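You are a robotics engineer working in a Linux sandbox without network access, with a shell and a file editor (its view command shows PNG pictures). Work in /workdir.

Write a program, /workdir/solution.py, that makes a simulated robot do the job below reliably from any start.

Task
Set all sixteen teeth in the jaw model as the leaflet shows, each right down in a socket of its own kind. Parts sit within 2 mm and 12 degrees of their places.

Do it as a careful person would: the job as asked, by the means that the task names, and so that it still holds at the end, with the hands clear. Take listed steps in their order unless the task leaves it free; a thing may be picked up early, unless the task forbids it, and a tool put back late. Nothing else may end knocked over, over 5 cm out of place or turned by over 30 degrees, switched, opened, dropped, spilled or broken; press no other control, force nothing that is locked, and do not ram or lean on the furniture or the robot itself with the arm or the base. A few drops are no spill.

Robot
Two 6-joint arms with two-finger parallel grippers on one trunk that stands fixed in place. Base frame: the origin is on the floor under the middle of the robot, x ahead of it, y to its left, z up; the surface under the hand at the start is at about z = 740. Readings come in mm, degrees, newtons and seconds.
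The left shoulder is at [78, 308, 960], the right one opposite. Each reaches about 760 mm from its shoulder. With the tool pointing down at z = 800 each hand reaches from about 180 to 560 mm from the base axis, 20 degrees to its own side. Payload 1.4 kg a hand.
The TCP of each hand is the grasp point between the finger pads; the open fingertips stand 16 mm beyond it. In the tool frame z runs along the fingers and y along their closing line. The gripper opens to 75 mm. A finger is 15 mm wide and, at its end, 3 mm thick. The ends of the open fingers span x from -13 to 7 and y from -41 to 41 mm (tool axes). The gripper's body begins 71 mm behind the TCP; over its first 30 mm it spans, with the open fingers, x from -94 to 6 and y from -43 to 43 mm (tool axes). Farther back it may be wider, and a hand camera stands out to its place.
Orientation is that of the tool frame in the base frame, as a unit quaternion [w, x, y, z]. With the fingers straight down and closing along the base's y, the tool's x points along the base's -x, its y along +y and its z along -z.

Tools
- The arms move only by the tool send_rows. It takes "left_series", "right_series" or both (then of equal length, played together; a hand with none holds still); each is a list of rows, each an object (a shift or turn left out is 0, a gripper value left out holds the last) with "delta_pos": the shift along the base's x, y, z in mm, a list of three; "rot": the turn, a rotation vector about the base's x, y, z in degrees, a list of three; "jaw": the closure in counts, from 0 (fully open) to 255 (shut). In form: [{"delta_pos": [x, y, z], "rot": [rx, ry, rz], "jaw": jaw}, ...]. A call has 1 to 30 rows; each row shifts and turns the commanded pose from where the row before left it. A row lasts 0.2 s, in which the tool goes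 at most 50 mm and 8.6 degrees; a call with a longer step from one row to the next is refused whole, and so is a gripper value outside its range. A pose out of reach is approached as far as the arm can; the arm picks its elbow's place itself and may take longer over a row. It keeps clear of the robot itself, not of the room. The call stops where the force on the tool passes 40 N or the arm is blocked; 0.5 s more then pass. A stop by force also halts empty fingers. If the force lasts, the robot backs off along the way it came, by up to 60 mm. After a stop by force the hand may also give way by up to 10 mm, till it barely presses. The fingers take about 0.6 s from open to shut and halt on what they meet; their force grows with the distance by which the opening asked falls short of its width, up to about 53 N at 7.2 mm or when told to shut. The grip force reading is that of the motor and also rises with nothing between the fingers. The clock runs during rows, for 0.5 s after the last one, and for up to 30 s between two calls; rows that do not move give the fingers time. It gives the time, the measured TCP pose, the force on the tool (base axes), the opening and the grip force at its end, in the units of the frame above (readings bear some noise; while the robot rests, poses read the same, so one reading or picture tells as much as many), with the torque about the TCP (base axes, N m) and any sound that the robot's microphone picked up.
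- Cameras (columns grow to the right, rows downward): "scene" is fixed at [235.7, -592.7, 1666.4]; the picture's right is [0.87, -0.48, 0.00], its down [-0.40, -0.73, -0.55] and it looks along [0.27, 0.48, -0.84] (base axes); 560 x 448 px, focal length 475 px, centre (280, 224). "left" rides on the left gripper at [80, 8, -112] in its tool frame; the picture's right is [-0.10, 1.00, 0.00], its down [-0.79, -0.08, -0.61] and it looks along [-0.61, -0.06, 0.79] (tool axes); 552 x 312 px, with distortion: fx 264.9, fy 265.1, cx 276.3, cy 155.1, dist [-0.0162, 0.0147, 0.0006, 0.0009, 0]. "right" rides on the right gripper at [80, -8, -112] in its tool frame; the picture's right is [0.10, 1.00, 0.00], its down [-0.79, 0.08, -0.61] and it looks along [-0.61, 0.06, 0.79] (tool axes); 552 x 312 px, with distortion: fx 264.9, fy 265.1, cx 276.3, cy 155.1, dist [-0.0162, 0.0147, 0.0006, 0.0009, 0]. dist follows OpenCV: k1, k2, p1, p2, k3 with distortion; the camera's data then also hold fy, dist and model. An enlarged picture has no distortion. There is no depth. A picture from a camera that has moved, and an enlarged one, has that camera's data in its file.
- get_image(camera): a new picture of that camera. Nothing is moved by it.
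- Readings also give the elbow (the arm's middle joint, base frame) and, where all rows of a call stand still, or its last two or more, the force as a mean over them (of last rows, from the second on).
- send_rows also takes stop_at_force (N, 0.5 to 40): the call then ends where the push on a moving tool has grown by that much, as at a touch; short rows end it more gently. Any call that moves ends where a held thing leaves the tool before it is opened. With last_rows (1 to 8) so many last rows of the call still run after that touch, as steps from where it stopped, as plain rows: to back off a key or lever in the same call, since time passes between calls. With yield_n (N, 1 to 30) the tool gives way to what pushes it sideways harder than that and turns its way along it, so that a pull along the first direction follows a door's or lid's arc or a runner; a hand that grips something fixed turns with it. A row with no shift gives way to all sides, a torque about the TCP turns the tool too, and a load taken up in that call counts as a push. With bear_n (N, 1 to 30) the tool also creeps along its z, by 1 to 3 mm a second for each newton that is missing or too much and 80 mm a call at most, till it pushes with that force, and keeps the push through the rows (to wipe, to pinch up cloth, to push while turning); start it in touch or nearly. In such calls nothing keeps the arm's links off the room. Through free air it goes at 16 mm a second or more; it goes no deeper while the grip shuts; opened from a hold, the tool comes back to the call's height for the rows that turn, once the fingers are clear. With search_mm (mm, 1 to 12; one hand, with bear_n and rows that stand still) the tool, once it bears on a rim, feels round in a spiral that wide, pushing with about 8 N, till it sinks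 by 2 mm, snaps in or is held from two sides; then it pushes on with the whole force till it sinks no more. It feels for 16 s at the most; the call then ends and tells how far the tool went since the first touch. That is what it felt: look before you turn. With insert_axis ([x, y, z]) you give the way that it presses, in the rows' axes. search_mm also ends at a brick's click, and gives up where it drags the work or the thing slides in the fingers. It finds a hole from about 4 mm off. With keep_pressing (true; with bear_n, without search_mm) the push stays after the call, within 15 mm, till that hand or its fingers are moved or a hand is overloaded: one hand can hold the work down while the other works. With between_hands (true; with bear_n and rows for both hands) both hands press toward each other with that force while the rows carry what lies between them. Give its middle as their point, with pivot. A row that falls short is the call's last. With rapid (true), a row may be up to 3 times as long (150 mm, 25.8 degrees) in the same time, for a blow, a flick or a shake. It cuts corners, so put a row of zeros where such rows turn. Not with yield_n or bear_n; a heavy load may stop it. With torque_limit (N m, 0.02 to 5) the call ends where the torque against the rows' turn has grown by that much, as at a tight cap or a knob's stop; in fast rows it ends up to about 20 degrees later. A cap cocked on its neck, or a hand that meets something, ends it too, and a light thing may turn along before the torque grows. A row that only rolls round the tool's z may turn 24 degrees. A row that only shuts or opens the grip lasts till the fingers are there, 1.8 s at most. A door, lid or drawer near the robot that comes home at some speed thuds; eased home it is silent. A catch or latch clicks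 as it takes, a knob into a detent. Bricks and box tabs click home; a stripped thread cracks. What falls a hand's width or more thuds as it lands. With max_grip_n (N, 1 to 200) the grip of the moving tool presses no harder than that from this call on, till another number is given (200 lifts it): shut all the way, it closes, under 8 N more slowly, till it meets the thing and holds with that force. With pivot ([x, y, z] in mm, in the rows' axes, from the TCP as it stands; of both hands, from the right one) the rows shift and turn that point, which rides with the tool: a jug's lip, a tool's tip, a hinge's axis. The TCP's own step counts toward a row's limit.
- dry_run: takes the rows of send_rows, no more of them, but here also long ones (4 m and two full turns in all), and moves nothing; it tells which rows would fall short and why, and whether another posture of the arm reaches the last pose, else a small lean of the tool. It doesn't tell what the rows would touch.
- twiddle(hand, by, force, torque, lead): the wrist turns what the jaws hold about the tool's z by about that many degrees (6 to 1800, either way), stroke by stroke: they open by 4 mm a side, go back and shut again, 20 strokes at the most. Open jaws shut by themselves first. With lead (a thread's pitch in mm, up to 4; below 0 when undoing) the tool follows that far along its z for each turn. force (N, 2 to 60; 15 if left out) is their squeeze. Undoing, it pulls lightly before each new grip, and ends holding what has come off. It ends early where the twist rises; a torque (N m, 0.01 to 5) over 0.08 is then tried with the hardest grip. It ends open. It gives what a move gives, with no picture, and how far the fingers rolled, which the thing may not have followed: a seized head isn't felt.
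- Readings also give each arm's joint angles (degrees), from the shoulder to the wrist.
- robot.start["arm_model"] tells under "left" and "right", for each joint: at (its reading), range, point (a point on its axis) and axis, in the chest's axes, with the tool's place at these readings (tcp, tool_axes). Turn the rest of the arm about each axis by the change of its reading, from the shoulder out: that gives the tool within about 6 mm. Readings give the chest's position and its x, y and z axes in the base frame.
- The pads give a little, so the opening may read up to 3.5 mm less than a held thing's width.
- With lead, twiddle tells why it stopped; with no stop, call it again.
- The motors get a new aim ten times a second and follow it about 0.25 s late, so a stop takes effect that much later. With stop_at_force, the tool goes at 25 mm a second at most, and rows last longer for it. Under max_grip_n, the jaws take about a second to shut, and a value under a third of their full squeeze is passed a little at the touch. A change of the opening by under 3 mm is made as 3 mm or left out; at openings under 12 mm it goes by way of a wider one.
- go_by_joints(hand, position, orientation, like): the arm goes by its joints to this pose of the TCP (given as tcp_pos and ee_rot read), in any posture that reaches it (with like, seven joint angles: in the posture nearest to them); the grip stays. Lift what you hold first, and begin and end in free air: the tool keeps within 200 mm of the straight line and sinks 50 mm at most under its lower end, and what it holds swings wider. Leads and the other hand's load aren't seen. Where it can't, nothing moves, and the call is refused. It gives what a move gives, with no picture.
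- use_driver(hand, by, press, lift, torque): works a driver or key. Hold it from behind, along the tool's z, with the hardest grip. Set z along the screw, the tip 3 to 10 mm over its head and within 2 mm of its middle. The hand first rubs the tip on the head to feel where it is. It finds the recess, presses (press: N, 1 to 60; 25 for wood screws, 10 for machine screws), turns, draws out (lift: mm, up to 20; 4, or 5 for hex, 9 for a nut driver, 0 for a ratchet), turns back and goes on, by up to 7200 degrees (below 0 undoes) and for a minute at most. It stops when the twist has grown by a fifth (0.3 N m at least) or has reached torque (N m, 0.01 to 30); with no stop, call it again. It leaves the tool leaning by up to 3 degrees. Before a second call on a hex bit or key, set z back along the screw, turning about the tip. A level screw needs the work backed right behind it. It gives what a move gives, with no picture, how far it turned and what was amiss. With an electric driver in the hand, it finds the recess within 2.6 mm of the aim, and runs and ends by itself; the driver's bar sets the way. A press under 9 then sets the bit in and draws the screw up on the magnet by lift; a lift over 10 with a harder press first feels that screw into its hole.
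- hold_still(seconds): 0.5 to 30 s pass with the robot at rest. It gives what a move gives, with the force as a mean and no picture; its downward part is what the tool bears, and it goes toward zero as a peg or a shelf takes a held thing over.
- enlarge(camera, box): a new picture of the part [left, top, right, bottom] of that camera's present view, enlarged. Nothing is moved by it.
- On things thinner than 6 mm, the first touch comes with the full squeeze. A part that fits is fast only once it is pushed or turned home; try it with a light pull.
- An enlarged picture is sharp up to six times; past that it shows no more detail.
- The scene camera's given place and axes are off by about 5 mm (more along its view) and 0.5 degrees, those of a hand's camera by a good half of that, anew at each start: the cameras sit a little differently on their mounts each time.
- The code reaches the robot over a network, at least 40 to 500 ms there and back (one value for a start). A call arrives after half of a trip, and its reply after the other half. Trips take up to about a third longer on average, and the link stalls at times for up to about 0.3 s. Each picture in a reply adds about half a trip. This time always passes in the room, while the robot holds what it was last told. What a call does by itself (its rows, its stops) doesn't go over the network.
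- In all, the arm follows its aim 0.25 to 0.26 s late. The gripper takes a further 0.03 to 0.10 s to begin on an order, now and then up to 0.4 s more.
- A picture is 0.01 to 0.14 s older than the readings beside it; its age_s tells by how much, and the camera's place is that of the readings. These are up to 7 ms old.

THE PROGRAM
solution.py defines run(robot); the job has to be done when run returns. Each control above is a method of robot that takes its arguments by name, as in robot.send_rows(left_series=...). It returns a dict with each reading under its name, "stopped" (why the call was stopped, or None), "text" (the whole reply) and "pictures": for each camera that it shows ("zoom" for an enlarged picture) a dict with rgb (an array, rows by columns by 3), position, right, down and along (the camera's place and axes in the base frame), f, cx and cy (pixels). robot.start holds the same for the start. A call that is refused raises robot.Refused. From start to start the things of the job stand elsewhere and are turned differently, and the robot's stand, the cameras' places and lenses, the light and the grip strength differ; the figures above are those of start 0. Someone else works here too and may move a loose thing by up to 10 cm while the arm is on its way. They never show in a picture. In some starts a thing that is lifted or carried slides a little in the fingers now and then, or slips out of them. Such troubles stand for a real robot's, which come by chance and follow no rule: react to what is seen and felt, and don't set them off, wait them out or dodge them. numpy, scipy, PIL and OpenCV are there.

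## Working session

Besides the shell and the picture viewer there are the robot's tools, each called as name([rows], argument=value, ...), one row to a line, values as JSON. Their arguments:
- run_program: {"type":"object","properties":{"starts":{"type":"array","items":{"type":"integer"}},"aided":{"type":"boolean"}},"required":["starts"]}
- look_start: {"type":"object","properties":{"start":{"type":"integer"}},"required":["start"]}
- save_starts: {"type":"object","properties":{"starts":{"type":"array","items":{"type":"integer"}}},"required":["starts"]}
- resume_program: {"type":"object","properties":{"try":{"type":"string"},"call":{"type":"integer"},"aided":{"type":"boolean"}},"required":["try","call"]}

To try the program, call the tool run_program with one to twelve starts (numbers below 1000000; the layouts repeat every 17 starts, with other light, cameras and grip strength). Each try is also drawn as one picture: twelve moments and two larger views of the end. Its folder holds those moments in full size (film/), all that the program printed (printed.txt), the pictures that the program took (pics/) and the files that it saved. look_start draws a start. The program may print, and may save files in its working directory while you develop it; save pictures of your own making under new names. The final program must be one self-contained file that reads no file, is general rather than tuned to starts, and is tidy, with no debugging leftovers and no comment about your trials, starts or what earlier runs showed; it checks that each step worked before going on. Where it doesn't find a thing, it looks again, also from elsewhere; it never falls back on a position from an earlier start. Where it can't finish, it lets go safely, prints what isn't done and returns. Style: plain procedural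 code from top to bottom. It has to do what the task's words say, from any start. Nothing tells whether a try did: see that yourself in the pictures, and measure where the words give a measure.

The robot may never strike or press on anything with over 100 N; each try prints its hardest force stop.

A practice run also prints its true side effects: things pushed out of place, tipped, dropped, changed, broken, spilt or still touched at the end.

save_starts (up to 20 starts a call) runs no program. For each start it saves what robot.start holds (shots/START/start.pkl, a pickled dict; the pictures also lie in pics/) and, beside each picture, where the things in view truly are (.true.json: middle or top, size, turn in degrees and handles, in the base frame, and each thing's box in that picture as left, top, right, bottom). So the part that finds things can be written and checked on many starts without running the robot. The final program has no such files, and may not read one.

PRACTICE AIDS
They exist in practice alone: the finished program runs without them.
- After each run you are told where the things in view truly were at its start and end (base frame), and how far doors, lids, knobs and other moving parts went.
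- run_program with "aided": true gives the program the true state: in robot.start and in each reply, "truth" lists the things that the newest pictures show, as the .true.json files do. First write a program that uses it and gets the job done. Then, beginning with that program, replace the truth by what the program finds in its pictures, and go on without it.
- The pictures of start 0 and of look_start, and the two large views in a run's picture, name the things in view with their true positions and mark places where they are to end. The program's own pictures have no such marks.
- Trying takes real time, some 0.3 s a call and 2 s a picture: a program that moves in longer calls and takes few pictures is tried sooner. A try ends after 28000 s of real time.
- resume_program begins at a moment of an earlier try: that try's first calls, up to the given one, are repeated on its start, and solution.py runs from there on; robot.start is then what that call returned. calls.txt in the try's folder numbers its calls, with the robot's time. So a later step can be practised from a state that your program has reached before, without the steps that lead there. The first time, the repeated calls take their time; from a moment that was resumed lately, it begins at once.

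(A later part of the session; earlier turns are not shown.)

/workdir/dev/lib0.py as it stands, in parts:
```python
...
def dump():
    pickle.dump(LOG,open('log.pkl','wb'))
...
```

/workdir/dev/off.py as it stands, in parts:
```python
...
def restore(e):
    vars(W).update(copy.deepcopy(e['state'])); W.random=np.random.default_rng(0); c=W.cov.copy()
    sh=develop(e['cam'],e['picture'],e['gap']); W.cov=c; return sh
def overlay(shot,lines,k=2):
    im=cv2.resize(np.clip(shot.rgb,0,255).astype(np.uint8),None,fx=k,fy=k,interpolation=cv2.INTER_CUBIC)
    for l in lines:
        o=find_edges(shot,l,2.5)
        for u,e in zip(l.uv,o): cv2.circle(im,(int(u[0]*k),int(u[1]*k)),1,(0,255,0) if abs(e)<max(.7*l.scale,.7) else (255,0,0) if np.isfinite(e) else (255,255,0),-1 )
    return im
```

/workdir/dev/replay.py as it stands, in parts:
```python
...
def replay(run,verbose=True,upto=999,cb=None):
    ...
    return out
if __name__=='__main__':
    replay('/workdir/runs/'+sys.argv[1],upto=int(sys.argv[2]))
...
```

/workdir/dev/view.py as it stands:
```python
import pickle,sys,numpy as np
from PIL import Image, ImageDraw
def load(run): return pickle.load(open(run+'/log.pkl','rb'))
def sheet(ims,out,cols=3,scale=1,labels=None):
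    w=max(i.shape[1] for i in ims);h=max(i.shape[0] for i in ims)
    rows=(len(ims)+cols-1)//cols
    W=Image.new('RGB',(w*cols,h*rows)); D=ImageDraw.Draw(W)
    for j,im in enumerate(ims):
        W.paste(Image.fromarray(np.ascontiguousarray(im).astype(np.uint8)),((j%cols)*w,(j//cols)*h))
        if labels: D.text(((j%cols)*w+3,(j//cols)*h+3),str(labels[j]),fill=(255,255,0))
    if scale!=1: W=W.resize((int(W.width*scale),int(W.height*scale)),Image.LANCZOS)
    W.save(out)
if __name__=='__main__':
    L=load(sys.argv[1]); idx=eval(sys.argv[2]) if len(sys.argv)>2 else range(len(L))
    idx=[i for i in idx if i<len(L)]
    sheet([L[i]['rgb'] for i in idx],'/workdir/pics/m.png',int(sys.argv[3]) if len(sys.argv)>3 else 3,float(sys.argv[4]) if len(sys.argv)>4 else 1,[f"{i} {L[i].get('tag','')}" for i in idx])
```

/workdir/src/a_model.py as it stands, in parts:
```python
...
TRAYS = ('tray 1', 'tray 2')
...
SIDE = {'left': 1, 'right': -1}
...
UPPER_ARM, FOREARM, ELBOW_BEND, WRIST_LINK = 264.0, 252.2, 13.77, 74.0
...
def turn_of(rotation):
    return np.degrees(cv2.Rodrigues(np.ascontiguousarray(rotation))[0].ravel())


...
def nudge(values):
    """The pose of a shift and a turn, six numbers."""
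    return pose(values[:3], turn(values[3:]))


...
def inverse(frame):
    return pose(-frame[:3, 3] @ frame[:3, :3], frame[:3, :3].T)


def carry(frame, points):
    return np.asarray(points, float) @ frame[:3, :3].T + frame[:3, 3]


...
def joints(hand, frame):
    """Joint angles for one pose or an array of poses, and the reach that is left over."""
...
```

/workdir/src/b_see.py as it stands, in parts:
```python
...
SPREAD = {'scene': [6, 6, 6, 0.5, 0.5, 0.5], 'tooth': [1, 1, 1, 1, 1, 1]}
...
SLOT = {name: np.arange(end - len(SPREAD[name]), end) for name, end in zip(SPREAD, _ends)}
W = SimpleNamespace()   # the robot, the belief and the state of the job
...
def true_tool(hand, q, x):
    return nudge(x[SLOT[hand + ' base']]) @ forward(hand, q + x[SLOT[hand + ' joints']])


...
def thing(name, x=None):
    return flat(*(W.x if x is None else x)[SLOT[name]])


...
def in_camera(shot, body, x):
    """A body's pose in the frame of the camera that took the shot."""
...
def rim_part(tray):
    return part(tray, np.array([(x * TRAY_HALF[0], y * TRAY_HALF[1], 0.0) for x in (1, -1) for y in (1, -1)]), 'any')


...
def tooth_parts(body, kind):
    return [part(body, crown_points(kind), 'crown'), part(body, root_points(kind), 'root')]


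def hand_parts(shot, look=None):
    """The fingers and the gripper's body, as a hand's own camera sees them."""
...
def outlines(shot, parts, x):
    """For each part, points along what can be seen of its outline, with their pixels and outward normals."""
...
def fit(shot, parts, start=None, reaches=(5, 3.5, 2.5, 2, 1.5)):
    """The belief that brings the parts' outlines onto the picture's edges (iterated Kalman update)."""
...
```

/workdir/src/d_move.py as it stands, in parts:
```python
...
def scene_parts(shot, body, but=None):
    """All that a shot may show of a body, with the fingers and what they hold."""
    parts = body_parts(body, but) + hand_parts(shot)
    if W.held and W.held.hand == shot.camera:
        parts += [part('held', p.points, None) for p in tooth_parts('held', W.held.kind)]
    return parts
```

```bash
cd /workdir && cat > dev/t10.py <<'E'
exec(open('/workdir/dev/off.py').read())
M=pickle.load(open('/workdir/runs/010_start1/mov.pkl','rb'))
prev={}
for k,(t,d,act) in enumerate(M[:75]):
    if not act: continue
    c,r,ja,F=d[act]; qc=joints(act,c)[0]; qr=joints(act,r)[0]
    p=prev.get(act,(qc,qr)); prev[act]=(qc,qr)
    if k>10: print(k,t,act[0],'dcmd',(qc-p[0]).round(2),'dread',(qr-p[1]).round(2),'cmd-read',(qc-qr).round(2))
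E
python3 dev/t10.py
```

```text
11 40.8 r dcmd [0. 0. 0. 0. 0. 0.] dread [0.04 0.09 0.   0.03 0.   0.04] cmd-read [-0.09  0.2  -0.35  0.33 -0.01  0.07]
12 46.1 r dcmd [  -9.33   30.63  -20.21   10.01  -39.33 -114.01] dread [  -9.41   30.19  -19.91    9.9   -39.1  -113.68] cmd-read [-0.02  0.64 -0.65  0.43 -0.24 -0.27]
13 48.1 r dcmd [  8.25  -4.82  12.   -13.45  -2.43  10.67] dread [  8.08  -3.77  11.05 -12.69  -2.39  10.23] cmd-read [ 0.15 -0.41  0.3  -0.32 -0.28  0.17]
14 49.0 r dcmd [ 0.2   0.2   2.42 -3.46  0.01  0.46] dread [ 0.12 -0.13  2.63 -3.31 -0.13 -0.01] cmd-read [ 0.22 -0.09  0.1  -0.47 -0.14  0.64]
15 49.8 r dcmd [ 0.08  0.33 -0.22 -0.13  0.14  0.47] dread [ 0.01  0.1   0.22 -0.68  0.02  0.67] cmd-read [ 0.29  0.14 -0.34  0.08 -0.01  0.45]
16 50.8 r dcmd [ 0.32  0.39 -0.37 -0.15  0.07 -0.2 ] dread [ 0.38  0.35 -0.65  0.37 -0.03 -0.09] cmd-read [ 0.24  0.19 -0.05 -0.45  0.08  0.33]
17 51.6 r dcmd [-0.05  0.04  0.3  -0.53  0.09 -0.11] dread [-0.04  0.03 -0.01 -0.47  0.06  0.05] cmd-read [ 0.23  0.2   0.25 -0.51  0.11  0.17]
18 52.3 r dcmd [-0.01  0.01  0.3  -0.06  0.03 -0.16] dread [-0.24  0.01  0.92 -0.5  -0.06 -0.15] cmd-read [ 0.45  0.2  -0.36 -0.07  0.19  0.16]
19 53.1 r dcmd [ 0.22  0.01 -0.62  0.45  0.09 -0.02] dread [ 0.58  0.01 -0.66  0.37  0.4   0.21] cmd-read [ 0.09  0.2  -0.33  0.01 -0.12 -0.07]
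20 54.1 r dcmd [-0.34  2.13  1.84 -3.87 -0.31 -0.21] dread [-0.3   1.66  1.87 -3.68 -0.25 -0.36] cmd-read [ 0.05  0.66 -0.35 -0.19 -0.17  0.07]
21 55.0 r dcmd [-0.05  0.48 -0.04 -0.19 -0.06  0.15] dread [ 0.16  0.67 -0.12 -0.35 -0.22  0.07] cmd-read [-0.16  0.47 -0.27 -0.03 -0.02  0.16]
22 55.8 r dcmd [-0.21 -0.2   0.09  0.15  0.16  0.08] dread [-0.39  0.14 -0.17  0.48  0.03 -0.3 ] cmd-read [ 0.02  0.13 -0.01 -0.36  0.11  0.54]
23 56.6 r dcmd [ 0.18 -0.33  0.26 -0.33  0.13  0.38] dread [ 0.14 -0.4   1.03 -1.34  0.18  0.96] cmd-read [ 0.07  0.2  -0.77  0.65  0.05 -0.04]
24 58.1 r dcmd [0. 0. 0. 0. 0. 0.] dread [-0.03  0.15 -0.85  1.19  0.03 -0.3 ] cmd-read [ 0.1   0.06  0.08 -0.53  0.02  0.26]
25 59.9 r dcmd [-0.02 -3.53 -3.5   7.06  0.   -0.03] dread [ 0.03 -2.91 -3.43  6.77  0.03  0.22] cmd-read [ 0.05 -0.56  0.01 -0.24 -0.    0.01]
26 66.8 r dcmd [ 36.99 -14.1   13.34 -38.31  74.88 142.61] dread [ 35.53 -17.77  12.9  -32.98  71.86 137.52] cmd-read [ 1.51  3.11  0.45 -5.57  3.02  5.1 ]
27 68.0 r dcmd [0. 0. 0. 0. 0. 0.] dread [ 1.45  2.7   0.79 -5.3   2.66  4.91] cmd-read [ 0.06  0.41 -0.34 -0.27  0.36  0.2 ]
28 70.9 r dcmd [-10.85  24.81 -40.49  10.37  -5.43 -10.02] dread [-10.64  24.56 -39.88  10.06  -5.24  -9.74] cmd-read [-0.15  0.65 -0.96  0.04  0.17 -0.08]
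29 72.1 r dcmd [-0.21  0.46  4.53 -5.   -0.16 -0.27] dread [-0.18  0.47  4.27 -4.92 -0.06 -0.21] cmd-read [-0.18  0.65 -0.69 -0.04  0.08 -0.15]
30 72.9 r dcmd [-0.03  0.34  1.43 -1.59 -0.09 -0.06] dread [ 0.01  0.1   2.13 -2.11 -0.04  0.05] cmd-read [-0.22  0.88 -1.39  0.48  0.02 -0.27]
31 73.7 r dcmd [-0.04  0.25 -0.71  0.53 -0.05 -0.12] dread [ 0.   -0.01 -0.04  0.06  0.    0.  ] cmd-read [-0.25  1.14 -2.05  0.95 -0.03 -0.38]
32 74.5 r dcmd [-0.04  0.26 -0.68  0.48 -0.05 -0.12] dread [-0.02  0.21 -0.4  -0.08 -0.03 -0.09] cmd-read [-0.27  1.2  -2.33  1.52 -0.06 -0.41]
33 75.3 r dcmd [-0.01  0.05 -0.26  0.55 -0.03 -0.03] dread [-0.08  0.45 -0.96  1.02  0.12  0.12] cmd-read [-0.2   0.8  -1.63  1.05 -0.2  -0.56]
34 76.2 r dcmd [-0.25 -0.57  0.64 -0.12 -0.71 -0.95] dread [-0.31 -0.04  0.61  0.05 -0.84 -1.16] cmd-read [-0.14  0.27 -1.6   0.88 -0.07 -0.35]
35 77.0 r dcmd [ 0.06 -0.5  -0.03 -0.15  0.13  0.21] dread [ 0.15 -0.04 -1.14  0.79  0.04  0.05] cmd-read [-0.23 -0.19 -0.49 -0.05  0.02 -0.19]
36 77.8 r dcmd [-0.09 -0.48  1.16 -0.95  0.09  0.16] dread [-0.16 -0.72  1.83 -1.51  0.09 -0.15] cmd-read [-0.17  0.05 -1.17  0.51  0.01  0.12]
37 78.7 r dcmd [ 0.06  0.26 -0.72  0.58 -0.    0.31] dread [ 0.18  0.29 -1.6   1.39  0.13  0.54] cmd-read [-0.28  0.01 -0.28 -0.31 -0.12 -0.11]
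38 79.6 r dcmd [-0.13  0.46 -0.32  0.26 -0.69 -0.45] dread [-0.15 -0.03  0.7  -0.38 -0.9  -0.32] cmd-read [-0.26  0.51 -1.3   0.33  0.08 -0.25]
39 80.4 r dcmd [ 0.02  0.51 -1.05  0.65  0.21 -0.14] dread [-0.18  0.42 -1.14  0.41  0.28 -0.21] cmd-read [-0.06  0.6  -1.2   0.56  0.02 -0.18]
40 81.2 r dcmd [ 0.2   0.07  0.14  0.21 -0.07  0.07] dread [ 0.12  0.29 -0.24  0.6  -0.16  0.06] cmd-read [ 0.02  0.38 -0.82  0.18  0.11 -0.16]
41 82.0 r dcmd [ 0.08 -0.22  0.38 -0.39  0.09  0.01] dread [ 0.01  0.01 -0.06  0.06  0.01  0.01] cmd-read [ 0.1   0.16 -0.37 -0.27  0.2  -0.16]
42 83.5 r dcmd [ 0.11  0.42  2.22 -2.86  0.02 -0.14] dread [ 0.15  0.22  2.55 -3.35  0.05 -0.48] cmd-read [ 0.05  0.35 -0.71  0.22  0.17  0.19]
43 84.6 r dcmd [-0.03  1.18  1.45 -2.26 -0.02  0.36] dread [-0.15  1.07  1.32 -1.8  -0.05  0.48] cmd-read [ 0.17  0.46 -0.58 -0.23  0.2   0.06]
44 85.4 r dcmd [ 0.12  0.13  0.1  -0.45  0.03 -0.13] dread [ 0.33  0.12  0.01 -0.06  0.13  0.07] cmd-read [-0.05  0.47 -0.49 -0.61  0.1  -0.13]
45 86.7 r dcmd [0. 0. 0. 0. 0. 0.] dread [-0.13  0.06 -0.15 -0.28 -0.13 -0.04] cmd-read [ 0.09  0.41 -0.33 -0.33  0.23 -0.09]
46 88.5 r dcmd [-0.03 -2.02 -5.72  7.72 -0.02 -0.02] dread [-0.03 -1.7  -4.89  6.69 -0.12 -0.11] cmd-read [ 0.09  0.1  -1.17  0.7   0.33 -0.  ]
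47 89.8 r dcmd [0. 0. 0. 0. 0. 0.] dread [ 0.01  0.01 -0.07  0.06  0.01  0.01] cmd-read [ 0.09  0.08 -1.1   0.64  0.33 -0.01]
48 96.0 l dcmd [-62.35 -22.93  18.39   8.49   0.65  -5.45] dread [-62.35 -22.75  18.37   8.28   0.73  -5.47] cmd-read [-0.07 -0.21 -0.01  0.02 -0.12 -0.07]
49 102.6 l dcmd [100.55  22.82  14.53 -27.58  43.52 106.39] dread [ 88.44  19.64  13.3  -24.64  38.04  93.71] cmd-read [12.03  2.98  1.21 -2.91  5.36 12.61]
50 104.0 l dcmd [0. 0. 0. 0. 0. 0.] dread [11.75  2.88  1.21 -3.    5.09 12.39] cmd-read [0.28 0.11 0.   0.09 0.27 0.22]
51 106.1 l dcmd [-13.58  -1.22   5.47 -16.95   1.07 -19.17] dread [-13.14  -1.06   5.44 -16.41   0.86 -18.38] cmd-read [-0.17 -0.06  0.03 -0.45  0.47 -0.57]
52 107.1 l dcmd [-0.43  2.1   1.22 -3.86  0.17 -0.69] dread [-0.31  2.03  0.85 -3.68  0.33 -0.68] cmd-read [-0.29  0.01  0.4  -0.64  0.31 -0.57]
53 107.9 l dcmd [-0.12  0.07  0.35 -0.17 -0.16  0.  ] dread [-0.1  -0.05  0.89 -0.78 -0.01 -0.18] cmd-read [-0.31  0.13 -0.14 -0.03  0.17 -0.39]
54 108.8 l dcmd [-0.13  0.54 -0.44 -0.33 -0.15  0.01] dread [-0.2   0.75 -0.76  0.21 -0.06  0.27] cmd-read [-0.24 -0.08  0.18 -0.57  0.07 -0.65]
55 110.0 l dcmd [ 0.07  3.46  1.82 -5.72 -0.1  -0.26] dread [-0.15  3.24  1.94 -6.07  0.01 -0.51] cmd-read [-0.02  0.14  0.07 -0.22 -0.03 -0.4 ]
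56 110.8 l dcmd [ 0.22  0.21 -0.11  0.36 -0.1   0.26] dread [ 0.18  0.39 -0.14  0.53 -0.01  0.23] cmd-read [ 0.02 -0.05  0.09 -0.39 -0.13 -0.36]
57 111.6 l dcmd [ 0.04 -0.18  0.02 -0.17 -0.09  0.03] dread [-0.07 -0.07  0.2  -0.5  -0.21 -0.11] cmd-read [ 0.13 -0.16 -0.08 -0.06 -0.01 -0.23]
58 112.4 l dcmd [ 0.11 -0.12 -0.17  0.34  0.11  0.14] dread [ 0.12  0.09 -0.39  0.54  0.07  0.22] cmd-read [ 0.11 -0.37  0.14 -0.26  0.03 -0.31]
59 113.8 l dcmd [0. 0. 0. 0. 0. 0.] dread [ 0.04 -0.25  0.14 -0.31 -0.03 -0.4 ] cmd-read [ 0.07 -0.12 -0.01  0.05  0.06  0.1 ]
60 115.5 l dcmd [-0.01 -6.1  -3.    9.09 -0.   -0.02] dread [-0.2  -6.04 -2.56  8.94 -0.   -0.06] cmd-read [ 0.25 -0.18 -0.44  0.2   0.06  0.14]
61 119.3 l dcmd [  7.9   12.31 -29.99 -13.96 -16.95 -50.21] dread [  8.17  11.79 -30.   -13.22 -16.53 -49.87] cmd-read [-0.01  0.33 -0.43 -0.54 -0.36 -0.19]
62 122.4 l dcmd [ -9.37  34.46 -59.57  20.82  -6.55  -8.22] dread [ -9.13  35.07 -60.62  21.36  -6.55  -8.23] cmd-read [-0.26 -0.28  0.61 -1.09 -0.36 -0.19]
63 123.4 l dcmd [-0.27 -1.98  9.33 -7.56  0.05 -0.12] dread [-0.39 -1.72 10.03 -8.1  -0.21 -0.16] cmd-read [-0.14 -0.54 -0.08 -0.54 -0.1  -0.15]
64 124.2 l dcmd [ 0.11 -0.3   1.21 -1.33  0.26  0.03] dread [ 0.1  -0.16  0.7  -0.91  0.22 -0.04] cmd-read [-0.13 -0.67  0.43 -0.96 -0.06 -0.08]
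65 125.0 l dcmd [ 0.01 -0.12  0.48 -0.4   0.04  0.07] dread [ 0.03 -0.39  0.97 -0.95  0.1   0.05] cmd-read [-0.14 -0.41 -0.06 -0.42 -0.12 -0.06]
66 126.1 l dcmd [-0.01  0.26 -0.48  0.55 -0.06  0.03] dread [-0.14 -0.3   0.44  0.13 -0.33  0.02] cmd-read [-0.01  0.15 -0.98 -0.    0.15 -0.05]
67 126.9 l dcmd [ 0.13  0.57 -0.95  0.43  0.27 -0.  ] dread [ 0.12  0.7  -1.98  0.96  0.22 -0.01] cmd-read [-0.01  0.03  0.05 -0.54  0.21 -0.04]
68 127.8 l dcmd [ 0.01  0.5  -0.9   1.    0.36  0.53] dread [ 0.06  0.3  -0.38  0.66  0.7   0.42] cmd-read [-0.06  0.22 -0.46 -0.2  -0.13  0.06]
69 128.8 l dcmd [ 0.06 -0.12  0.03 -0.06 -0.19  0.34] dread [ 0.    0.13 -0.44  0.27 -0.24  0.32] cmd-read [-0.01 -0.03  0.01 -0.52 -0.08  0.09]
70 130.1 l dcmd [ 0.07 -0.06  3.27 -3.41  0.08  0.08] dread [ 0.04 -0.16  2.87 -2.89 -0.01  0.02] cmd-read [ 0.02  0.07  0.41 -1.05  0.01  0.15]
71 131.1 l dcmd [ 0.03  0.96  2.36 -3.34  0.09  0.06] dread [ 0.01  0.49  3.78 -4.14 -0.09 -0.07] cmd-read [ 0.04  0.55 -1.01 -0.25  0.19  0.27]
72 131.9 l dcmd [ 0.02  0.44 -1.35  0.77  0.19  0.12] dread [-0.05  0.52 -1.37  1.09 -0.01  0.01] cmd-read [ 0.11  0.47 -0.99 -0.58  0.39  0.39]
73 133.2 l dcmd [0. 0. 0. 0. 0. 0.] dread [ 0.12  0.28 -0.67 -0.21  0.47  0.21] cmd-read [-0.01  0.19 -0.32 -0.37 -0.08  0.18]
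74 135.0 l dcmd [-0.01 -1.14 -7.31  8.45 -0.   -0.01] dread [-0.1  -1.03 -6.36  7.23  0.03 -0.01] cmd-read [ 0.09  0.08 -1.27  0.85 -0.12  0.19]
```

```bash
cd /workdir && cat > dev/kin4.py <<'E'
import sys; sys.argv=sys.argv
exec(open('/workdir/dev/replay.py').read().split("if __name__")[0])
def collect(run):
    M=pickle.load(open(run+'/mov.pkl','rb')); D=[]
    def cb(i,e,sh,b,r):
        if b=='tool' or r.share<.6: return
        x0,c0=W.x.copy(),W.cov.copy(); h=sh.camera
        W.cov=np.eye(len(W.x))*1e-12; s=SLOT[h+' camera']; W.cov[s,s]=np.array([30,30,30,8,8,8.])**2
        parts=scene_parts(sh,b) if not(e['tag']=='look_at' and b!='jaw') else [rim_part(b)]+hand_parts(sh)
        # keep the hand's own parts where they are
        q=fit(sh,parts,None,(2,1.5,1.5))
        cam=inverse(in_camera(sh,b,q.x)); C=q.cov[np.ix_(s,s)]
        W.x,W.cov=x0,c0
        k=[j for j,m in enumerate(M) if np.allclose(m[1][h][1],e['state']['read'][h],atol=1e-9)][-1]
        hist=np.array([joints(h,m[1][h][1])[0] for m in M[:k+1]]); cmd=joints(h,M[k][1][h][0])[0]
        D.append(dict(i=i,h=h,b=b,cam=cam,C=C,q=sh.q,hist=hist,cmd=cmd,held=bool(W.held),F=M[k][1][h][3],tag=e['tag'],size=e['picture']['f']))
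    replay(run,False,cb=cb)
    pickle.dump((D,W.x,W.mount),open(run+'/kin.pkl','wb'))
collect('/workdir/runs/'+sys.argv[1])
E
python3 dev/kin4.py 010_start1
cat > dev/kin5.py <<'E'
exec(open('/workdir/dev/off.py').read())
from scipy.optimize import least_squares
D,x0,mount=pickle.load(open('/workdir/runs/'+sys.argv[1]+'/kin.pkl','rb'))
def play(hist,w):
    s=np.zeros(6)
    for d in np.diff(hist,axis=0): s=np.clip(s+d,-w,w)
    return s/w
def grav(q):
    l=np.radians([q[1],q[1]+q[2]-ELBOW_BEND,q[1]+q[2]+q[3]]); s=np.sin(l)
    t3=1.0*s[2]*.17; t2=t3+1.6*s[1]*.25; t1=t2+2.6*s[0]*.26
    return np.array([0,t1,t2,t3*4,np.sin(np.radians(q[4]-90))*np.cos(l[2]),0])
FE={'none':lambda d:[], 'grav':lambda d:[grav(d['q'])],'cmd':lambda d:[d['cmd']-d['q']],
    'play.05':lambda d:[play(d['hist'],.05)],'play.15':lambda d:[play(d['hist'],.15)],'play.3':lambda d:[play(d['hist'],.3)],'play.6':lambda d:[play(d['hist'],.6)],
    'scale':lambda d:[d['q']/50],
    'all':lambda d:[grav(d['q']),play(d['hist'],.15),d['cmd']-d['q']]}
for name,fe in FE.items():
  F=[np.array(fe(d)).reshape(-1,6) for d in D]; n=len(F[0]); prior=np.concatenate(list(SPREAD.values()))
  Wh=[np.linalg.inv(np.linalg.cholesky(d['C']+np.diag([.2,.2,.2,.05,.05,.05])**2)) for d in D]
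  def res(p,raw=False):
    x=p[:len(x0)]; out=[]
    for d,f,w in zip(D,F,Wh):
        h=d['h']; c=p[len(x0):].reshape(2,n,6)[int(h=='right')]
        cam=inverse(thing(d['b'],x))@true_tool(h,d['q']+(f*c).sum(0),x)@mount[h]@nudge(x[SLOT[h+' camera']])
        e=inverse(d['cam'])@cam
        if raw: pt=np.array([0,-40,150.]); out.append(d['cam'][:3,:3]@(carry(e,pt)-pt))
        else: out.append(w@np.r_[e[:3,3],turn_of(e[:3,:3])])
    if raw: return np.array(out)
    m=x0*0
    for b in ('jaw',)+TRAYS: m[SLOT[b]]=x0[SLOT[b]]
    for h in SIDE: m[SLOT[h+' camera']]=x0[SLOT[h+' camera']]
    pr=prior.copy()
    for h in SIDE: pr[SLOT[h+' camera'][:3]]=.5
    return np.r_[np.concatenate(out),(x-m)/pr,p[len(x0):]/1.5]
  r=least_squares(res,np.r_[x0,np.zeros(12*n)],loss='soft_l1',max_nfev=8)
  print(name,round(r.cost),res(r.x,True).std(0)); print(r.x[len(x0):].reshape(-1,6))
E
python3 dev/kin5.py 010_start1
```

```text
none 582 [0.97 0.83 1.16]
[]
grav 516 [0.99 0.82 1.01]
[[-0.    0.38 -0.05  0.13  0.17  0.  ]
 [-0.    0.31  0.04  0.19  0.11  0.  ]]
cmd 525 [0.98 0.8  1.09]
[[-0.01 -0.01 -0.01 -0.02  0.   -0.  ]
 [-0.38 -0.15 -0.12 -0.1  -0.2  -0.03]]
play.05 509 [0.96 0.73 1.19]
[[-0.07 -0.03 -0.02  0.01 -0.04 -0.02]
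 [-0.09 -0.05 -0.02  0.02 -0.02 -0.01]]
play.15 469 [0.97 0.65 1.2 ]
[[-0.1  -0.04 -0.02  0.01 -0.03 -0.02]
 [-0.11 -0.06 -0.01  0.03  0.   -0.02]]
play.3 465 [0.97 0.7  1.18]
[[-0.1  -0.03 -0.02  0.    0.   -0.02]
 [-0.09 -0.06 -0.02  0.03  0.01 -0.02]]
play.6 447 [0.99 0.71 1.13]
[[-0.1  -0.02 -0.02 -0.    0.03 -0.02]
 [-0.09 -0.04 -0.01  0.01  0.01 -0.03]]
scale 527 [1.   0.83 1.05]
[[ 0.02  0.16 -0.09 -0.12 -0.12 -0.05]
 [-0.06  0.1  -0.1  -0.12  0.05  0.  ]]
all 347 [0.97 0.58 0.99]
[[-0.    0.32 -0.06  0.09  0.12 -0.  ]
 [-0.11 -0.01 -0.    0.   -0.03  0.  ]
 [-0.   -0.01 -0.01 -0.02 -0.01 -0.  ]
 [-0.    0.22  0.    0.17  0.07  0.  ]
 [-0.1  -0.01 -0.   -0.01  0.   -0.03]
 [-0.05 -0.07 -0.04  0.   -0.07  0.04]]
```

```bash
cd /workdir && cat >> dev/kin5.py <<'E'
R=res(r.x,True); x=r.x[:len(x0)]
print({k:(x[v].round(1).tolist()) for k,v in SLOT.items()})
for d,e in zip(D,R):
    pt=np.array([0,-40,150.]); ec=d['cam'][:3,:3].T@e
    print(d['i'],d['h'][0],d['b'],'held' if d['held'] else '    ',round(d['size']),'world',(thing(d['b'],x)[:3,:3]@e).round(1),'cam',ec.round(1),np.sqrt(np.diag(d['C']))[:3].round(1))
E
sed -i "s/^for name,fe in FE.items():/for name,fe in list(FE.items())[-1:]:/" dev/kin5.py; python3 dev/kin5.py 010_start1 | head -100
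```

```text
all 347 [0.97 0.58 0.99]
[[-0.    0.32 -0.06  0.09  0.12 -0.  ]
 [-0.11 -0.01 -0.    0.   -0.03  0.  ]
 [-0.   -0.01 -0.01 -0.02 -0.01 -0.  ]
 [-0.    0.22  0.    0.17  0.07  0.  ]
 [-0.1  -0.01 -0.   -0.01  0.   -0.03]
 [-0.05 -0.07 -0.04  0.   -0.07  0.04]]
{'scene': [0.0, 0.0, 0.0, 0.0, 0.0, 0.0], 'tooth': [0.0, 0.0, 0.0, 0.0, 0.0, 0.0], 'jaw': [490.3, -7.1, 801.8, -4.3], 'tray 1': [473.3, 294.1, 775.1, -121.4], 'tray 2': [478.3, -327.0, 775.5, -84.4], 'left joints': [0.5, 0.1, 0.4, -2.1, 0.6, -3.2], 'left base': [-1.1, 1.3, 1.5, -0.0, -0.2, 0.0], 'left camera': [2.9, 1.7, 3.0, 0.5, 0.0, 0.1], 'right joints': [0.1, 0.5, -0.3, -0.6, 0.3, -1.3], 'right base': [8.2, 1.4, -0.9, -0.0, -0.6, 0.0], 'right camera': [-1.8, 1.5, -0.8, 0.3, 0.2, 0.1]}
1 l jaw      265 world [ 0.7 -0.7 -2.1] cam [-0.2 -1.3  1.9] [1.  1.  0.5]
3 l jaw      265 world [ 0.2 -0.6 -0.9] cam [-0.4 -0.6  0.8] [0.6 0.5 0.4]
4 l tray 1      265 world [-1.8  1.3 -1.1] cam [ 1.  -2.2 -0.4] [1.7 1.8 0.3]
6 r jaw      265 world [ 2.  -0.3 -0.7] cam [-1.4  0.1  1.6] [1.1 1.1 0.5]
8 r jaw      265 world [ 0.6  0.3 -0.4] cam [-0.1 -0.2  0.8] [0.6 0.5 0.4]
9 r tray 2      265 world [-1.9  1.1  0.3] cam [ 1.2 -1.1 -1.5] [2.  1.1 0.3]
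11 r tray 2      265 world [-1.5  0.   0.4] cam [1.4 0.5 0.2] [0.4 0.4 0.2]
12 r tray 2      423 world [-0.3  0.3  0.9] cam [0.2 1.  0.2] [0.5 0.8 0.5]
14 r jaw held 265 world [ 0.6 -0.1 -0.3] cam [ 0.1 -0.2  0.7] [0.7 0.5 0.4]
15 r jaw held 423 world [-2.3  0.5  2. ] cam [-0.2  1.7 -2.6] [1.6 1.9 1. ]
16 r jaw held 423 world [-1.6  0.5  1.3] cam [ 0.   1.1 -1.8] [2.2 1.9 1.4]
17 r jaw held 423 world [-1.8  1.2  2.1] cam [ 0.6  1.8 -2.4] [1.7 2.1 1. ]
18 r jaw      423 world [-1.1  1.3  0.5] cam [ 1.   0.4 -1.4] [4.6 3.3 1.3]
19 l tray 1      265 world [-1.   0.2  0.6] cam [ 1.   0.5 -0.5] [0.6 0.5 0.4]
20 l tray 1      423 world [-0.3 -0.1  0.2] cam [ 0.1  0.2 -0.3] [0.3 0.2 0.2]
22 l jaw held 265 world [ 0.2 -0.4 -0.6] cam [-0.4 -0.5  0.3] [0.6 0.5 0.5]
23 l jaw held 423 world [-2.  -0.2  1.2] cam [-0.   1.  -2.2] [2.2 1.9 1.4]
24 l jaw held 423 world [-2.2 -0.7  1.9] cam [-0.4  1.6 -2.4] [2.  2.  1.4]
25 l jaw held 423 world [-2.  -0.6  1.9] cam [-0.4  1.7 -2.3] [2.  1.9 1.4]
26 l jaw      423 world [-0.3 -0.9  1. ] cam [-0.8  1.1 -0.4] [6.6 3.9 1.3]
27 r tray 2      265 world [-0.1  0.3  0.3] cam [-0.   0.2 -0.4] [0.4 0.4 0.2]
28 r tray 2      423 world [-0.1  0.  -0.2] cam [-0.1 -0.3  0. ] [0.3 0.3 0.2]
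30 r jaw held 265 world [ 0.3 -0.3 -0.4] cam [-0.1 -0.2  0.5] [0.5 0.5 0.5]
31 r jaw held 423 world [-2.6  1.   2.2] cam [ 0.   1.1 -3.4] [2.4 2.6 1.2]
32 r jaw held 423 world [-2.3  0.7  2.9] cam [-0.2  1.9 -3.3] [2.2 2.3 1. ]
33 r jaw      423 world [-1.  -0.2  0.8] cam [-0.6  0.4 -1.2] [1.5 1.2 0.6]
34 l tray 1      265 world [ 0.4 -0.   0.3] cam [-0.3  0.4  0.1] [0.8 1.1 0.5]
35 l tray 1      423 world [-0.1  0.   0.3] cam [ 0.1  0.2 -0.1] [0.6 0.9 0.5]
37 l jaw held 265 world [-0.1 -0.2 -0.2] cam [-0.2 -0.2 -0. ] [0.5 0.5 0.4]
38 l jaw held 423 world [-2.9  0.1  2.1] cam [ 0.6  1.3 -3.3] [1.7 2.2 1.1]
39 l jaw held 423 world [-3.1 -0.2  2. ] cam [ 0.4  1.1 -3.5] [1.6 1.9 1. ]
40 l jaw held 423 world [-3.7 -1.6  2.3] cam [-1.   1.4 -4.3] [1.6 2.  1. ]
41 l jaw      423 world [-1.9  0.7  1.3] cam [ 1.1  0.7 -2. ] [1.8 1.2 0.7]
42 r tray 2      265 world [0.4 0.4 0.2] cam [ 0.5  0.1 -0.4] [0.9 0.9 0.5]
43 r tray 2      423 world [ 0.  -0.5 -0.2] cam [-0.1  0.   0.5] [0.6 0.7 0.4]
45 r jaw held 265 world [-0.   0.5 -0.6] cam [ 0.5 -0.6  0.1] [0.8 0.6 0.7]
46 r jaw held 423 world [-0.   0.   0.7] cam [ 0.   0.6 -0.2] [1.8 1.8 0.8]
47 r jaw held 423 world [ 0.2 -0.4 -0. ] cam [-0.4  0.   0.3] [1.6 1.6 0.9]
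48 r jaw      423 world [ 0.6 -0.8 -0.3] cam [-0.6 -0.2  0.8] [2.7 1.4 0.8]
49 l tray 1      265 world [ 0.6 -0.1  0.1] cam [-0.6  0.2  0.2] [0.4 0.3 0.3]
50 l tray 1      423 world [ 0.3  0.2 -0.3] cam [-0.2 -0.2  0.4] [0.3 0.5 0.3]
52 l jaw held 265 world [ 0.2  0.1 -0.6] cam [-0.  -0.5  0.3] [0.4 0.5 0.4]
53 l jaw held 423 world [-0.1 -0.2  0.6] cam [-0.2  0.6 -0.2] [2.6 2.1 1. ]
54 l jaw held 423 world [ 0.5 -0.3  0.1] cam [-0.4  0.2  0.5] [1.7 1.8 1.1]
55 l jaw      423 world [ 0.4 -0.2 -0. ] cam [-0.2  0.   0.3] [2.4 1.3 1. ]
56 r tray 2      265 world [-0.2 -0.1  0.2] cam [ 0.2  0.1 -0.2] [0.6 0.7 0.4]
57 r tray 2      423 world [-0.2 -0.4 -0.4] cam [ 0.3 -0.5 -0. ] [1.  1.  0.4]
59 r jaw held 265 world [ 0.6 -1.2 -0.3] cam [-0.8  0.2  1.1] [0.4 0.6 0.4]
60 r jaw held 423 world [-0.8 -0.1  1.7] cam [-0.6  1.  -1.4] [3.  1.5 1. ]
61 r jaw held 423 world [-0.9  0.1  0.8] cam [-0.4  0.2 -1.1] [3.1 1.5 1. ]
62 r jaw held 423 world [-1.5  0.5  1.4] cam [-0.3  0.5 -2. ] [3.  1.5 1. ]
63 r jaw      423 world [ 0.3 -0.7 -1.6] cam [-0.4 -1.1  1.4] [1.8 1.  0.6]
64 r tray 2      265 world [ 0.1 -0.1 -0.4] cam [ 0.1 -0.3  0.3] [0.4 0.4 0.3]
65 r tray 2      423 world [ 0.2  0.4 -0.5] cam [ 0.3 -0.6 -0.1] [0.3 0.4 0.2]
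67 r jaw held 265 world [ 0.   0.2 -0.9] cam [ 0.3 -0.8  0.4] [0.5 0.6 0.4]
68 r jaw held 423 world [ 0.7 -0.5 -1.2] cam [-0.1 -0.6  1.3] [1.8 1.  0.7]
69 r jaw held 423 world [ 0.4 -0.3 -0.6] cam [-0.  -0.2  0.7] [1.8 1.  0.7]
70 r jaw held 423 world [ 1.2 -0.5 -1.3] cam [ 0.1 -0.5  1.8] [1.8 1.  0.7]
71 r jaw      423 world [ 0.2 -0.1 -1.2] cam [ 0.1 -0.9  0.8] [2.  0.9 0.6]
72 l tray 1      265 world [ 0.  -0.3  0.3] cam [-0.2  0.2 -0.4] [0.4 0.4 0.2]
73 l tray 1      423 world [ 0.2  0.  -0.1] cam [-0.2 -0.   0.2] [0.3 0.3 0.2]
75 l jaw held 265 world [ 0.1  0.  -0.6] cam [-0.1 -0.5  0.4] [0.4 0.6 0.3]
76 l jaw held 423 world [-1.4 -0.3  1.5] cam [ 0.3  0.6 -2. ] [2.8 1.5 1. ]
77 l jaw held 423 world [-1.1 -0.1  1.8] cam [ 0.4  1.  -1.8] [2.7 1.6 1. ]
78 l jaw held 423 world [-1.2  0.1  1.2] cam [ 0.6  0.5 -1.5] [2.8 1.6 1. ]
79 l jaw      423 world [ 0.3  0.9 -1.1] cam [ 0.7 -0.8  1. ] [1.9 1.  0.6]
80 l tray 1      265 world [-0.  -0.5  0.3] cam [-0.3  0.1 -0.5] [0.4 0.4 0.2]
81 l tray 1      423 world [-0.1 -0.4 -0. ] cam [-0.2 -0.2 -0.3] [0.3 0.2 0.2]
83 l jaw held 265 world [-0.2 -0.  -1. ] cam [-0.1 -0.9  0.3] [0.6 0.7 0.6]
84 l jaw held 423 world [ 1.   0.5 -0.6] cam [ 0.2 -0.1  1.3] [1.8 1.1 0.8]
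85 l jaw held 423 world [ 0.3  0.3 -0.5] cam [ 0.2 -0.3  0.6] [2.  1.  0.7]
86 l jaw held 423 world [ 0.6  0.2 -0.7] cam [ 0.  -0.4  0.9] [1.9 1.  0.7]
87 l jaw      423 world [ 0.9  0.7 -0.5] cam [ 0.5 -0.1  1.1] [2.5 1.1 0.7]
88 r tray 2      265 world [ 0.2 -0.5  0.4] cam [0.1 0.6 0.3] [0.6 0.6 0.4]
89 r tray 2      423 world [-0.7 -0.9 -0.5] cam [-0.8 -0.1  0.9] [0.7 1.  0.6]
91 r jaw held 265 world [ 0.6 -0.8 -0.7] cam [-0.3 -0.1  1.2] [0.5 1.  0.4]
92 r jaw held 423 world [-0.3 -0.2 -0.3] cam [-0.3 -0.4  0. ] [2.1 1.2 0.5]
93 r jaw held 423 world [-0.1 -0.4 -0.6] cam [-0.3 -0.5  0.4] [2.  1.1 0.5]
94 r jaw      423 world [ 0.4  0.  -1.5] cam [ 0.3 -1.1  1. ] [1.5 0.9 0.3]
95 l tray 1      265 world [0.7 1.  0.3] cam [0.1 0.8 0.9] [1.  1.  0.6]
96 l tray 1      423 world [0.8 0.7 0.2] cam [-0.2  0.7  0.8] [0.9 1.  0.4]
98 l jaw held 265 world [ 0.4  0.7 -0.6] cam [ 0.4 -0.2  0.9] [0.6 0.9 0.5]
99 l jaw held 423 world [-0.9  0.2  0.8] cam [ 0.7  0.3 -1. ] [2.2 1.5 0.8]
100 l jaw      423 world [-0.   0.2 -0.1] cam [ 0.2 -0.   0.1] [1.7 1.  0.5]
101 r tray 2      265 world [ 0.2  0.3 -0.1] cam [ 0.2 -0.2 -0.2] [0.4 0.4 0.2]
102 r tray 2      423 world [ 0.  -0.4 -0.4] cam [-0.  -0.1  0.6] [0.3 0.4 0.2]
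104 r jaw held 265 world [ 0.2  0.2 -0.4] cam [-0.  -0.3  0.5] [0.5 0.4 0.3]
105 r jaw held 423 world [-1.4  0.   1. ] cam [ 1.2  0.7 -1. ] [0.6 1.4 0.8]
106 r jaw held 423 world [-0.8 -0.5  1.3] cam [ 0.5  0.8 -1.3] [0.8 2.  0.8]
107 r jaw      423 world [-0.   0.3  0. ] cam [0.1 0.1 0.2] [0.8 1.4 0.7]
108 r tray 2      265 world [ 0.2  1.4 -0.6] cam [ 0.5 -1.3 -0.7] [0.5 0.4 0.3]
109 r tray 2      423 world [ 0.1  0.  -0.3] cam [ 0.1 -0.2  0.2] [0.4 0.3 0.2]Exception ignored on flushing sys.stdout:
BrokenPipeError: [Errno 32] Broken pipe
```

```bash
cd /workdir && python3 - <<'E'
import re
T=open('runs/010_start1/trace.txt').read().split('PICK')[1:]
for b in T:
    L=b.split('\n'); print(L[0][:75])
    k=max(i for i,l in enumerate(L) if 'see_held' in l)
    print('   ',L[k].split(' x ')[-1])
    for l in L[k+1:-3]: print('   ',re.sub(r' +',' ',l)[:130])
E
```

```text
 call 12 t 39.2 right tray 2#28:wis -> jaw#15:wis [ 0 42  0] cost 1.0 seat 
    [ 1.96  0.09 -0.48 -1.48 -1.7  -0.56]
     steer [ -0.04 0.96 -12.79] -> [-0.51 -0.41 -0.92] rot [ 0.11 0.27 -0.28] F [1.4, 1.4, -0.7] gap 25.6 t 83.5
     steer [ -0.51 -0.41 -16.92] -> [ 0.4 1.34 -1.1 ] rot [-0.02 -0.18 0.19] F [6.0, 3.4, -1.3] gap 25.6 t 84.6
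     steer [ 0.4 1.34 -1.1 ] -> [ 1.51 -1.66 0.02] rot [ 0.06 -0.19 -0.02] F [-4.8, -2.9, 0.1] gap 25.6 t 85.4
 call 48 t 88.5 left tray 1#19:wis -> jaw#7:wis [ 0 45  0] cost 1.3 seat [4
    [ 2.35 -0.09 -0.38 -0.62 -0.14 -0.25]
     steer [ -0.36 -0.44 -13.41] -> [ 0.04 -0.1 -2.53] rot [ 0.01 -0.05 0.07] F [-1.3, -0.2, -0.1] gap 25.6 t 130.1
     steer [ 0.04 -0.1 -18.53] -> [ 1.69 -0.55 2.52] rot [-0.02 -0.2 0.19] F [1.2, -0.6, -0.1] gap 25.6 t 131.1
     steer [ 1.69 -0.55 2.52] -> [ 0.99 -0.8 1.55] rot [-0.11 -0.43 0.14] F [-3.7, 2.7, -0.9] gap 25.6 t 131.9
 call 76 t 135.0 right tray 2#25:mol -> jaw#13:mol [ 0 27  0] cost 0.6 seat
    [-1.17  0.25  0.33  2.29  3.63 -0.08]
     steer [ -0.26 0.27 -14.62] -> [ 0.01 -0.34 -1.35] rot [-0.03 0.39 -0.11] F [0.5, 0.4, -0.5] gap 30.0 t 175.5
     steer [ 0.01 -0.34 -17.35] -> [ 2.14 -1.85 -2. ] rot [-0.31 -0.52 -0.12] F [-7.6, -4.7, 0.1] gap 30.0 t 176.5
     steer [ 2.14 -1.85 -2. ] -> [ 1.34 0.07 -0.71] rot [-0.35 -0.62 -0. ] F [-0.9, 1.4, 0.8] gap 30.0 t 177.3
 call 107 t 180.0 left tray 1#16:mol -> jaw#5:mol [ 0 33  0] cost 0.7 seat 
    [ 1.54  0.24 -1.    1.99 -4.62  2.04]
     steer [ 0.34 -2.01 -13.45] -> [ 0. 0.16 -0.36] rot [-0.11 0.24 -0.1 ] F [-6.0, 4.2, 0.0] gap 30.0 t 221.2
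     steer [ 0. 0.16 -16.36] -> [ 0.91 -0.15 -1.69] rot [ 0.22 -0.23 0.13] F [0.6, -0.7, 0.8] gap 30.0 t 222.2
     steer [ 0.91 -0.15 -1.69] -> [ 1.95 -0.5 2.01] rot [ 0.1 -0.46 0.19] F [3.9, -2.4, 0.1] gap 30.0 t 223.1
 call 137 t 225.9 right tray 2#31:mol -> jaw#14:mol [ 0 33  0] cost 0.8 sea
    [-0.01 -0.02 -0.13 -0.16  4.84 -1.61]
     steer [ 0.03 0.11 -13.63] -> [-1.78 -0.63 -8.46] rot [-0.37 0.5 -0.07] F [0.1, 0.5, -0.4] gap 30.0 t 263.1
     steer [ -1.78 -0.63 -24.46] -> [ 2.37 -1.03 1.35] rot [ 0.05 -0.43 -0.25] F [-6.8, -2.8, -0.5] gap 30.0 t 264.2
     steer [ 2.37 -1.03 1.35] -> [1.86 0.18 1.94] rot [-0.02 -0.42 -0.04] F [-0.1, 1.7, 1.3] gap 30.0 t 265.0
 call 164 t 267.8 left tray 1#21:mol -> jaw#6:mol [ 0 39  0] cost 0.9 seat 
    [ 1.95 -0.08 -1.11 -0.15 -4.64  2.61]
     steer [ 0.24 -0.37 -13.03] -> [-1.62 1.06 -8.77] rot [ 0.31 0.49 -0.14] F [0.7, -0.3, 0.2] gap 30.0 t 308.6
     steer [ -1.62 1.06 -24.77] -> [ 2.28 -0.36 3.02] rot [-0.25 -0.89 -0.01] F [-1.9, 0.9, 0.5] gap 30.0 t 309.8
     steer [ 2.28 -0.36 3.02] -> [ 2.26 -0.8 3.07] rot [-0.07 -0.51 0.07] F [-3.2, 1.2, 1.1] gap 30.0 t 310.6
 call 194 t 313.3 right tray 2#24:pre -> jaw#11:pre [ 0 21  0] cost 0.5 sea
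    [ 0.92 -0.31 -0.57 -1.99 -0.42 -0.02]
     steer [ -1.38 0.76 -16.28] -> [ 1.54 -1.13 0.35] rot [ 0.1 0.16 -0.1 ] F [1.1, 0.3, 1.2] gap 24.0 t 365.9
     steer [ 1.54 -1.13 -15.65] -> [ 0.82 -2.09 -3.05] rot [-0.39 0.18 -0.07] F [-7.8, -4.6, -0.8] gap 24.0 t 367.0
     steer [ 0.82 -2.09 -3.05] -> [-0.09 -0.05 0.88] rot [ 0.19 -0.35 -0.06] F [-2.8, -1.4, -0.1] gap 24.0 t 367.8
 call 231 t 371.0 right tray 2#30:pre -> jaw#12:pre [ 0 24  0] cost 0.5 sea
    [ 0.23 -0.03  1.14  2.45 -0.41  1.69]
     steer [ -1.53 0.71 -17.07] -> [1.62 0.87 2.45] rot [ 0.09 -0.27 -0.08] F [-0.2, 1.5, -0.6] gap 24.0 t 407.6
     steer [ 1.62 0.87 -13.55] -> [ 1.2 -0.31 -4.24] rot [-0.19 -0.17 0.23] F [0.1, -0.2, 0.7] gap 24.0 t 408.6
     steer [ 1.2 -0.31 -4.24] -> [ 2.75 -1.94 1.38] rot [ 0.06 -0.38 -0.07] F [6.4, 3.3, 2.0] gap 24.0 t 409.4
 call 265 t 413.3 left tray 1#18:pre -> jaw#3:pre [ 0 24  0] cost 0.6 seat 
    [ 1.44  0.08 -0.54  1.47  0.01 -0.36]
     steer [ -0.51 0.1 -13.97] -> [ 0.39 0.61 -2.03] rot [-0.05 -0.13 -0.01] F [4.6, -3.6, 0.0] gap 24.0 t 456.3
     steer [ 0.39 0.61 -18.03] -> [ 1.67 -0.87 -0.49] rot [-0.02 -0.72 -0.14] F [-3.1, 0.6, -0.5] gap 24.0 t 457.3
     steer [ 1.67 -0.87 -0.49] -> [ 1.69 -0.56 2.18] rot [ 0.22 -0.33 0.06] F [5.5, -4.7, 0.5] gap 24.0 t 458.1
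 call 297 t 461.2 left tray 1#23:pre -> jaw#4:pre [ 0 27  0] cost 0.6 seat 
    [ 1.29 -0.35 -0.02 -0.79  0.09 -0.47]
     steer [ -0.23 -1.58 -14.41] -> [-2.39 0.66 -9.04] rot [0.2 0.8 0.01] F [4.6, -2.8, 1.4] gap 24.0 t 492.2
     steer [ -2.39 0.66 -25.04] -> [ -4.24 1.5 -23.52] rot [0.47 1.91 0.1 ] F [0.7, -2.0, 9.7] gap 24.0 t 493.4
     steer [ -4.24 1.5 -23.52] -> [ -4.77 0.7 -22.32] rot [0.24 1.74 0.17] F [-3.4, 0.3, 14.0] gap 24.0 t 494.4
     STOP stopped in row 1 (left hand): the force on the tool passed its limit at 56 N (the readings are from after the stop); the com
 call 324 t 497.1 right tray 2#27:can -> jaw#10:can [ 0 21  0] cost 0.5 sea
    [-0.37 -0.3  -0.06  1.44  0.08 -0.47]
     steer [ -0.43 0.05 -14.56] -> [-0.48 0.2 -1.64] rot [ 0.01 -0.02 -0.04] F [-3.2, -3.1, 0.0] gap 20.8 t 541.1
     steer [ -0.48 0.2 -17.64] -> [ 0.82 -0.78 -0.64] rot [-0.28 -0.15 -0.07] F [-0.7, -0.9, 0.2] gap 20.8 t 542.1
 call 357 t 545.0 left tray 1#20:can -> jaw#2:can [ 0 24  0] cost 0.6 seat 
    [ 1.66  0.47 -1.27  0.48 -0.76  0.51]
     steer [ 0.59 0.29 -13.72] -> [-0.83 0.74 -2.54] rot [ 0.37 0.14 -0.14] F [-0.2, 0.0, -0.2] gap 20.8 t 582.4
     steer [ -0.83 0.74 -18.54] -> [1.33 0.05 1.07] rot [-0.02 -0.24 0. ] F [-6.2, 4.2, -1.2] gap 20.8 t 583.4
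     steer [1.33 0.05 1.07] -> [ 0.59 -0.22 0.08] rot [ 0.01 -0.35 -0. ] F [-2.7, 1.0, 0.3] gap 20.8 t 584.2
 call 385 t 587.3 right tray 2#26:inc -> jaw#1:inc [ 0 24  0] cost 0.6 seat
    [ 0.66 -0.57 -0.25  2.07  0.8   0.31]
     steer [ -0.25 -0.25 -13. ] -> [ 0.22 -0.28 -2.74] rot [ 0.08 0.11 -0.03] F [3.7, 1.0, 0.2] gap 16.8 t 627.2
     steer [ 0.22 -0.28 -18.74] -> [-0.19 1.87 -2.8 ] rot [-0.25 0.31 0.27] F [4.6, 4.7, -1.0] gap 16.8 t 628.1
     steer [-0.19 1.87 -2.8 ] -> [ 1.21 -0.21 0.06] rot [ 0.17 -0.1 0.05] F [-0.5, -1.6, 1.0] gap 16.8 t 628.9
 call 412 t 632.0 right tray 2#29:inc -> jaw#9:inc [ 0 15  0] cost 0.7 seat
    [ 0.45 -0.26  0.    2.62 -0.01  1.39]
     steer [ -0.53 -0.18 -13.79] -> [-0.47 -0.1 0.19] rot [-0.03 0.07 0.12] F [0.9, 1.3, 0.4] gap 16.8 t 671.8
     steer [ -0.47 -0.1 -15.81] -> [ 0.78 0.57 -2.24] rot [-0.2 0.19 0.23] F [1.1, 1.3, -0.1] gap 16.8 t 672.8
     steer [ 0.78 0.57 -2.24] -> [0.39 1.13 2.4 ] rot [ 0.11 -0.17 0.28] F [2.5, 1.7, 0.2] gap 16.8 t 673.6
 call 442 t 677.5 left tray 1#17:inc -> jaw#0:inc [0 0 0] cost 2.0 seat [46
    [ 0.27  0.11  0.45  1.33 -0.88 -0.2 ]
     steer [ -0.41 -2.02 -13.38] -> [-1.1 -0.54 -2.58] rot [ 0.29 -0.09 -0.38] F [-3.5, 1.5, -0.2] gap 16.8 t 715.8
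     steer [-1.27 -1.38 -9.52] -> [0.83 1.59 0.48] rot [0.16 0.11 0.1 ] F [3.1, -0.8, 0.2] gap 16.8 t 716.5
     steer [0.83 1.59 0.48] -> [ 0.5 0.29 -0.02] rot [ 0.14 -0.06 -0.06] F [-6.0, 2.0, 0.1] gap 16.8 t 717.3
 call 470 t 720.1 left tray 1#22:inc -> jaw#8:inc [ 1 24  0] cost 3.6 seat 
    [-0.55 -1.04  1.17 -0.32  1.17  0.44]
     steer [ 0.14 -0.07 -14.37] -> [ 0.87 0.43 -0.15] rot [ 0.14 -0.29 0.23] F [-3.4, 2.6, 0.3] gap 15.2 t 761.4
     steer [ 0.87 0.43 -3.15] -> [ 0.82 -0.54 0.82] rot [-0.12 -0.08 0.29] F [-0.5, -0.2, 0.8] gap 15.2 t 762.1
     steer [ 0. 0. 42.] -> [-0.84 -0.2 4.23] rot [-0.13 -0.25 0.1 ] F [0.4, 1.1, -0.9] gap 22.4 t 764.9
     pic 131 track share 0.70/683 att 0 jaw moved [-0.37 -1.81 0.38]
     TEXT time: 768.6 left_tcp_pos: [540.1, 328.7, 971.6] left_ee_rot: [0.122, -0.199, 0.972, 0.04] left_wrist_force: [-4.9, -0.6, -1.
```

```bash
cd /workdir && cat > dev/t11.py <<'E'
exec(open('/workdir/dev/off.py').read())
L=load('/workdir/runs/010_start1'); ims=[]; lab=[]
idx=[i for i,e in enumerate(L) if e['tag']=='pick']
for i in [idx[k] for k in (0,2,5,6,10,12,15)]+[47]:
    sh=restore(L[i]); W.x[SLOT['tooth']]=0
    im=overlay(sh,outlines(sh,tooth_parts('held',W.held.kind)+hand_parts(sh),W.x),3); ims.append(im[280:860,620:1060]); lab.append(f'{i} {W.held.kind}')
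    print(i,W.tooth[:3,3],turn_of(W.tooth[:3,:3]))
sheet(ims,'/workdir/pics/m.png',4,1,lab)
E
python3 dev/t11.py
```

```text
13 [ 6.78 -0.06 19.15] [-167.86    0.59   64.34]
29 [ 5.54  0.04 19.27] [  -0.12 -152.89    0.36]
51 [ 6.95  0.   19.02] [169.59  -0.07 -60.25]
58 [ 4.13  0.   21.13] [176.97   0.09 -32.79]
90 [ 4.44 -0.02 21.12] [  -0.41 -159.03   -0.07]
103 [ 4.15 -0.04 18.96] [  -0.2  -156.02   -0.29]
126 [ 8.26 -0.06 30.73] [ 114.27 -114.36  -24.45]
47 [ 6.78 -0.01 18.08] [  -0.   -147.21   -0.08]
```

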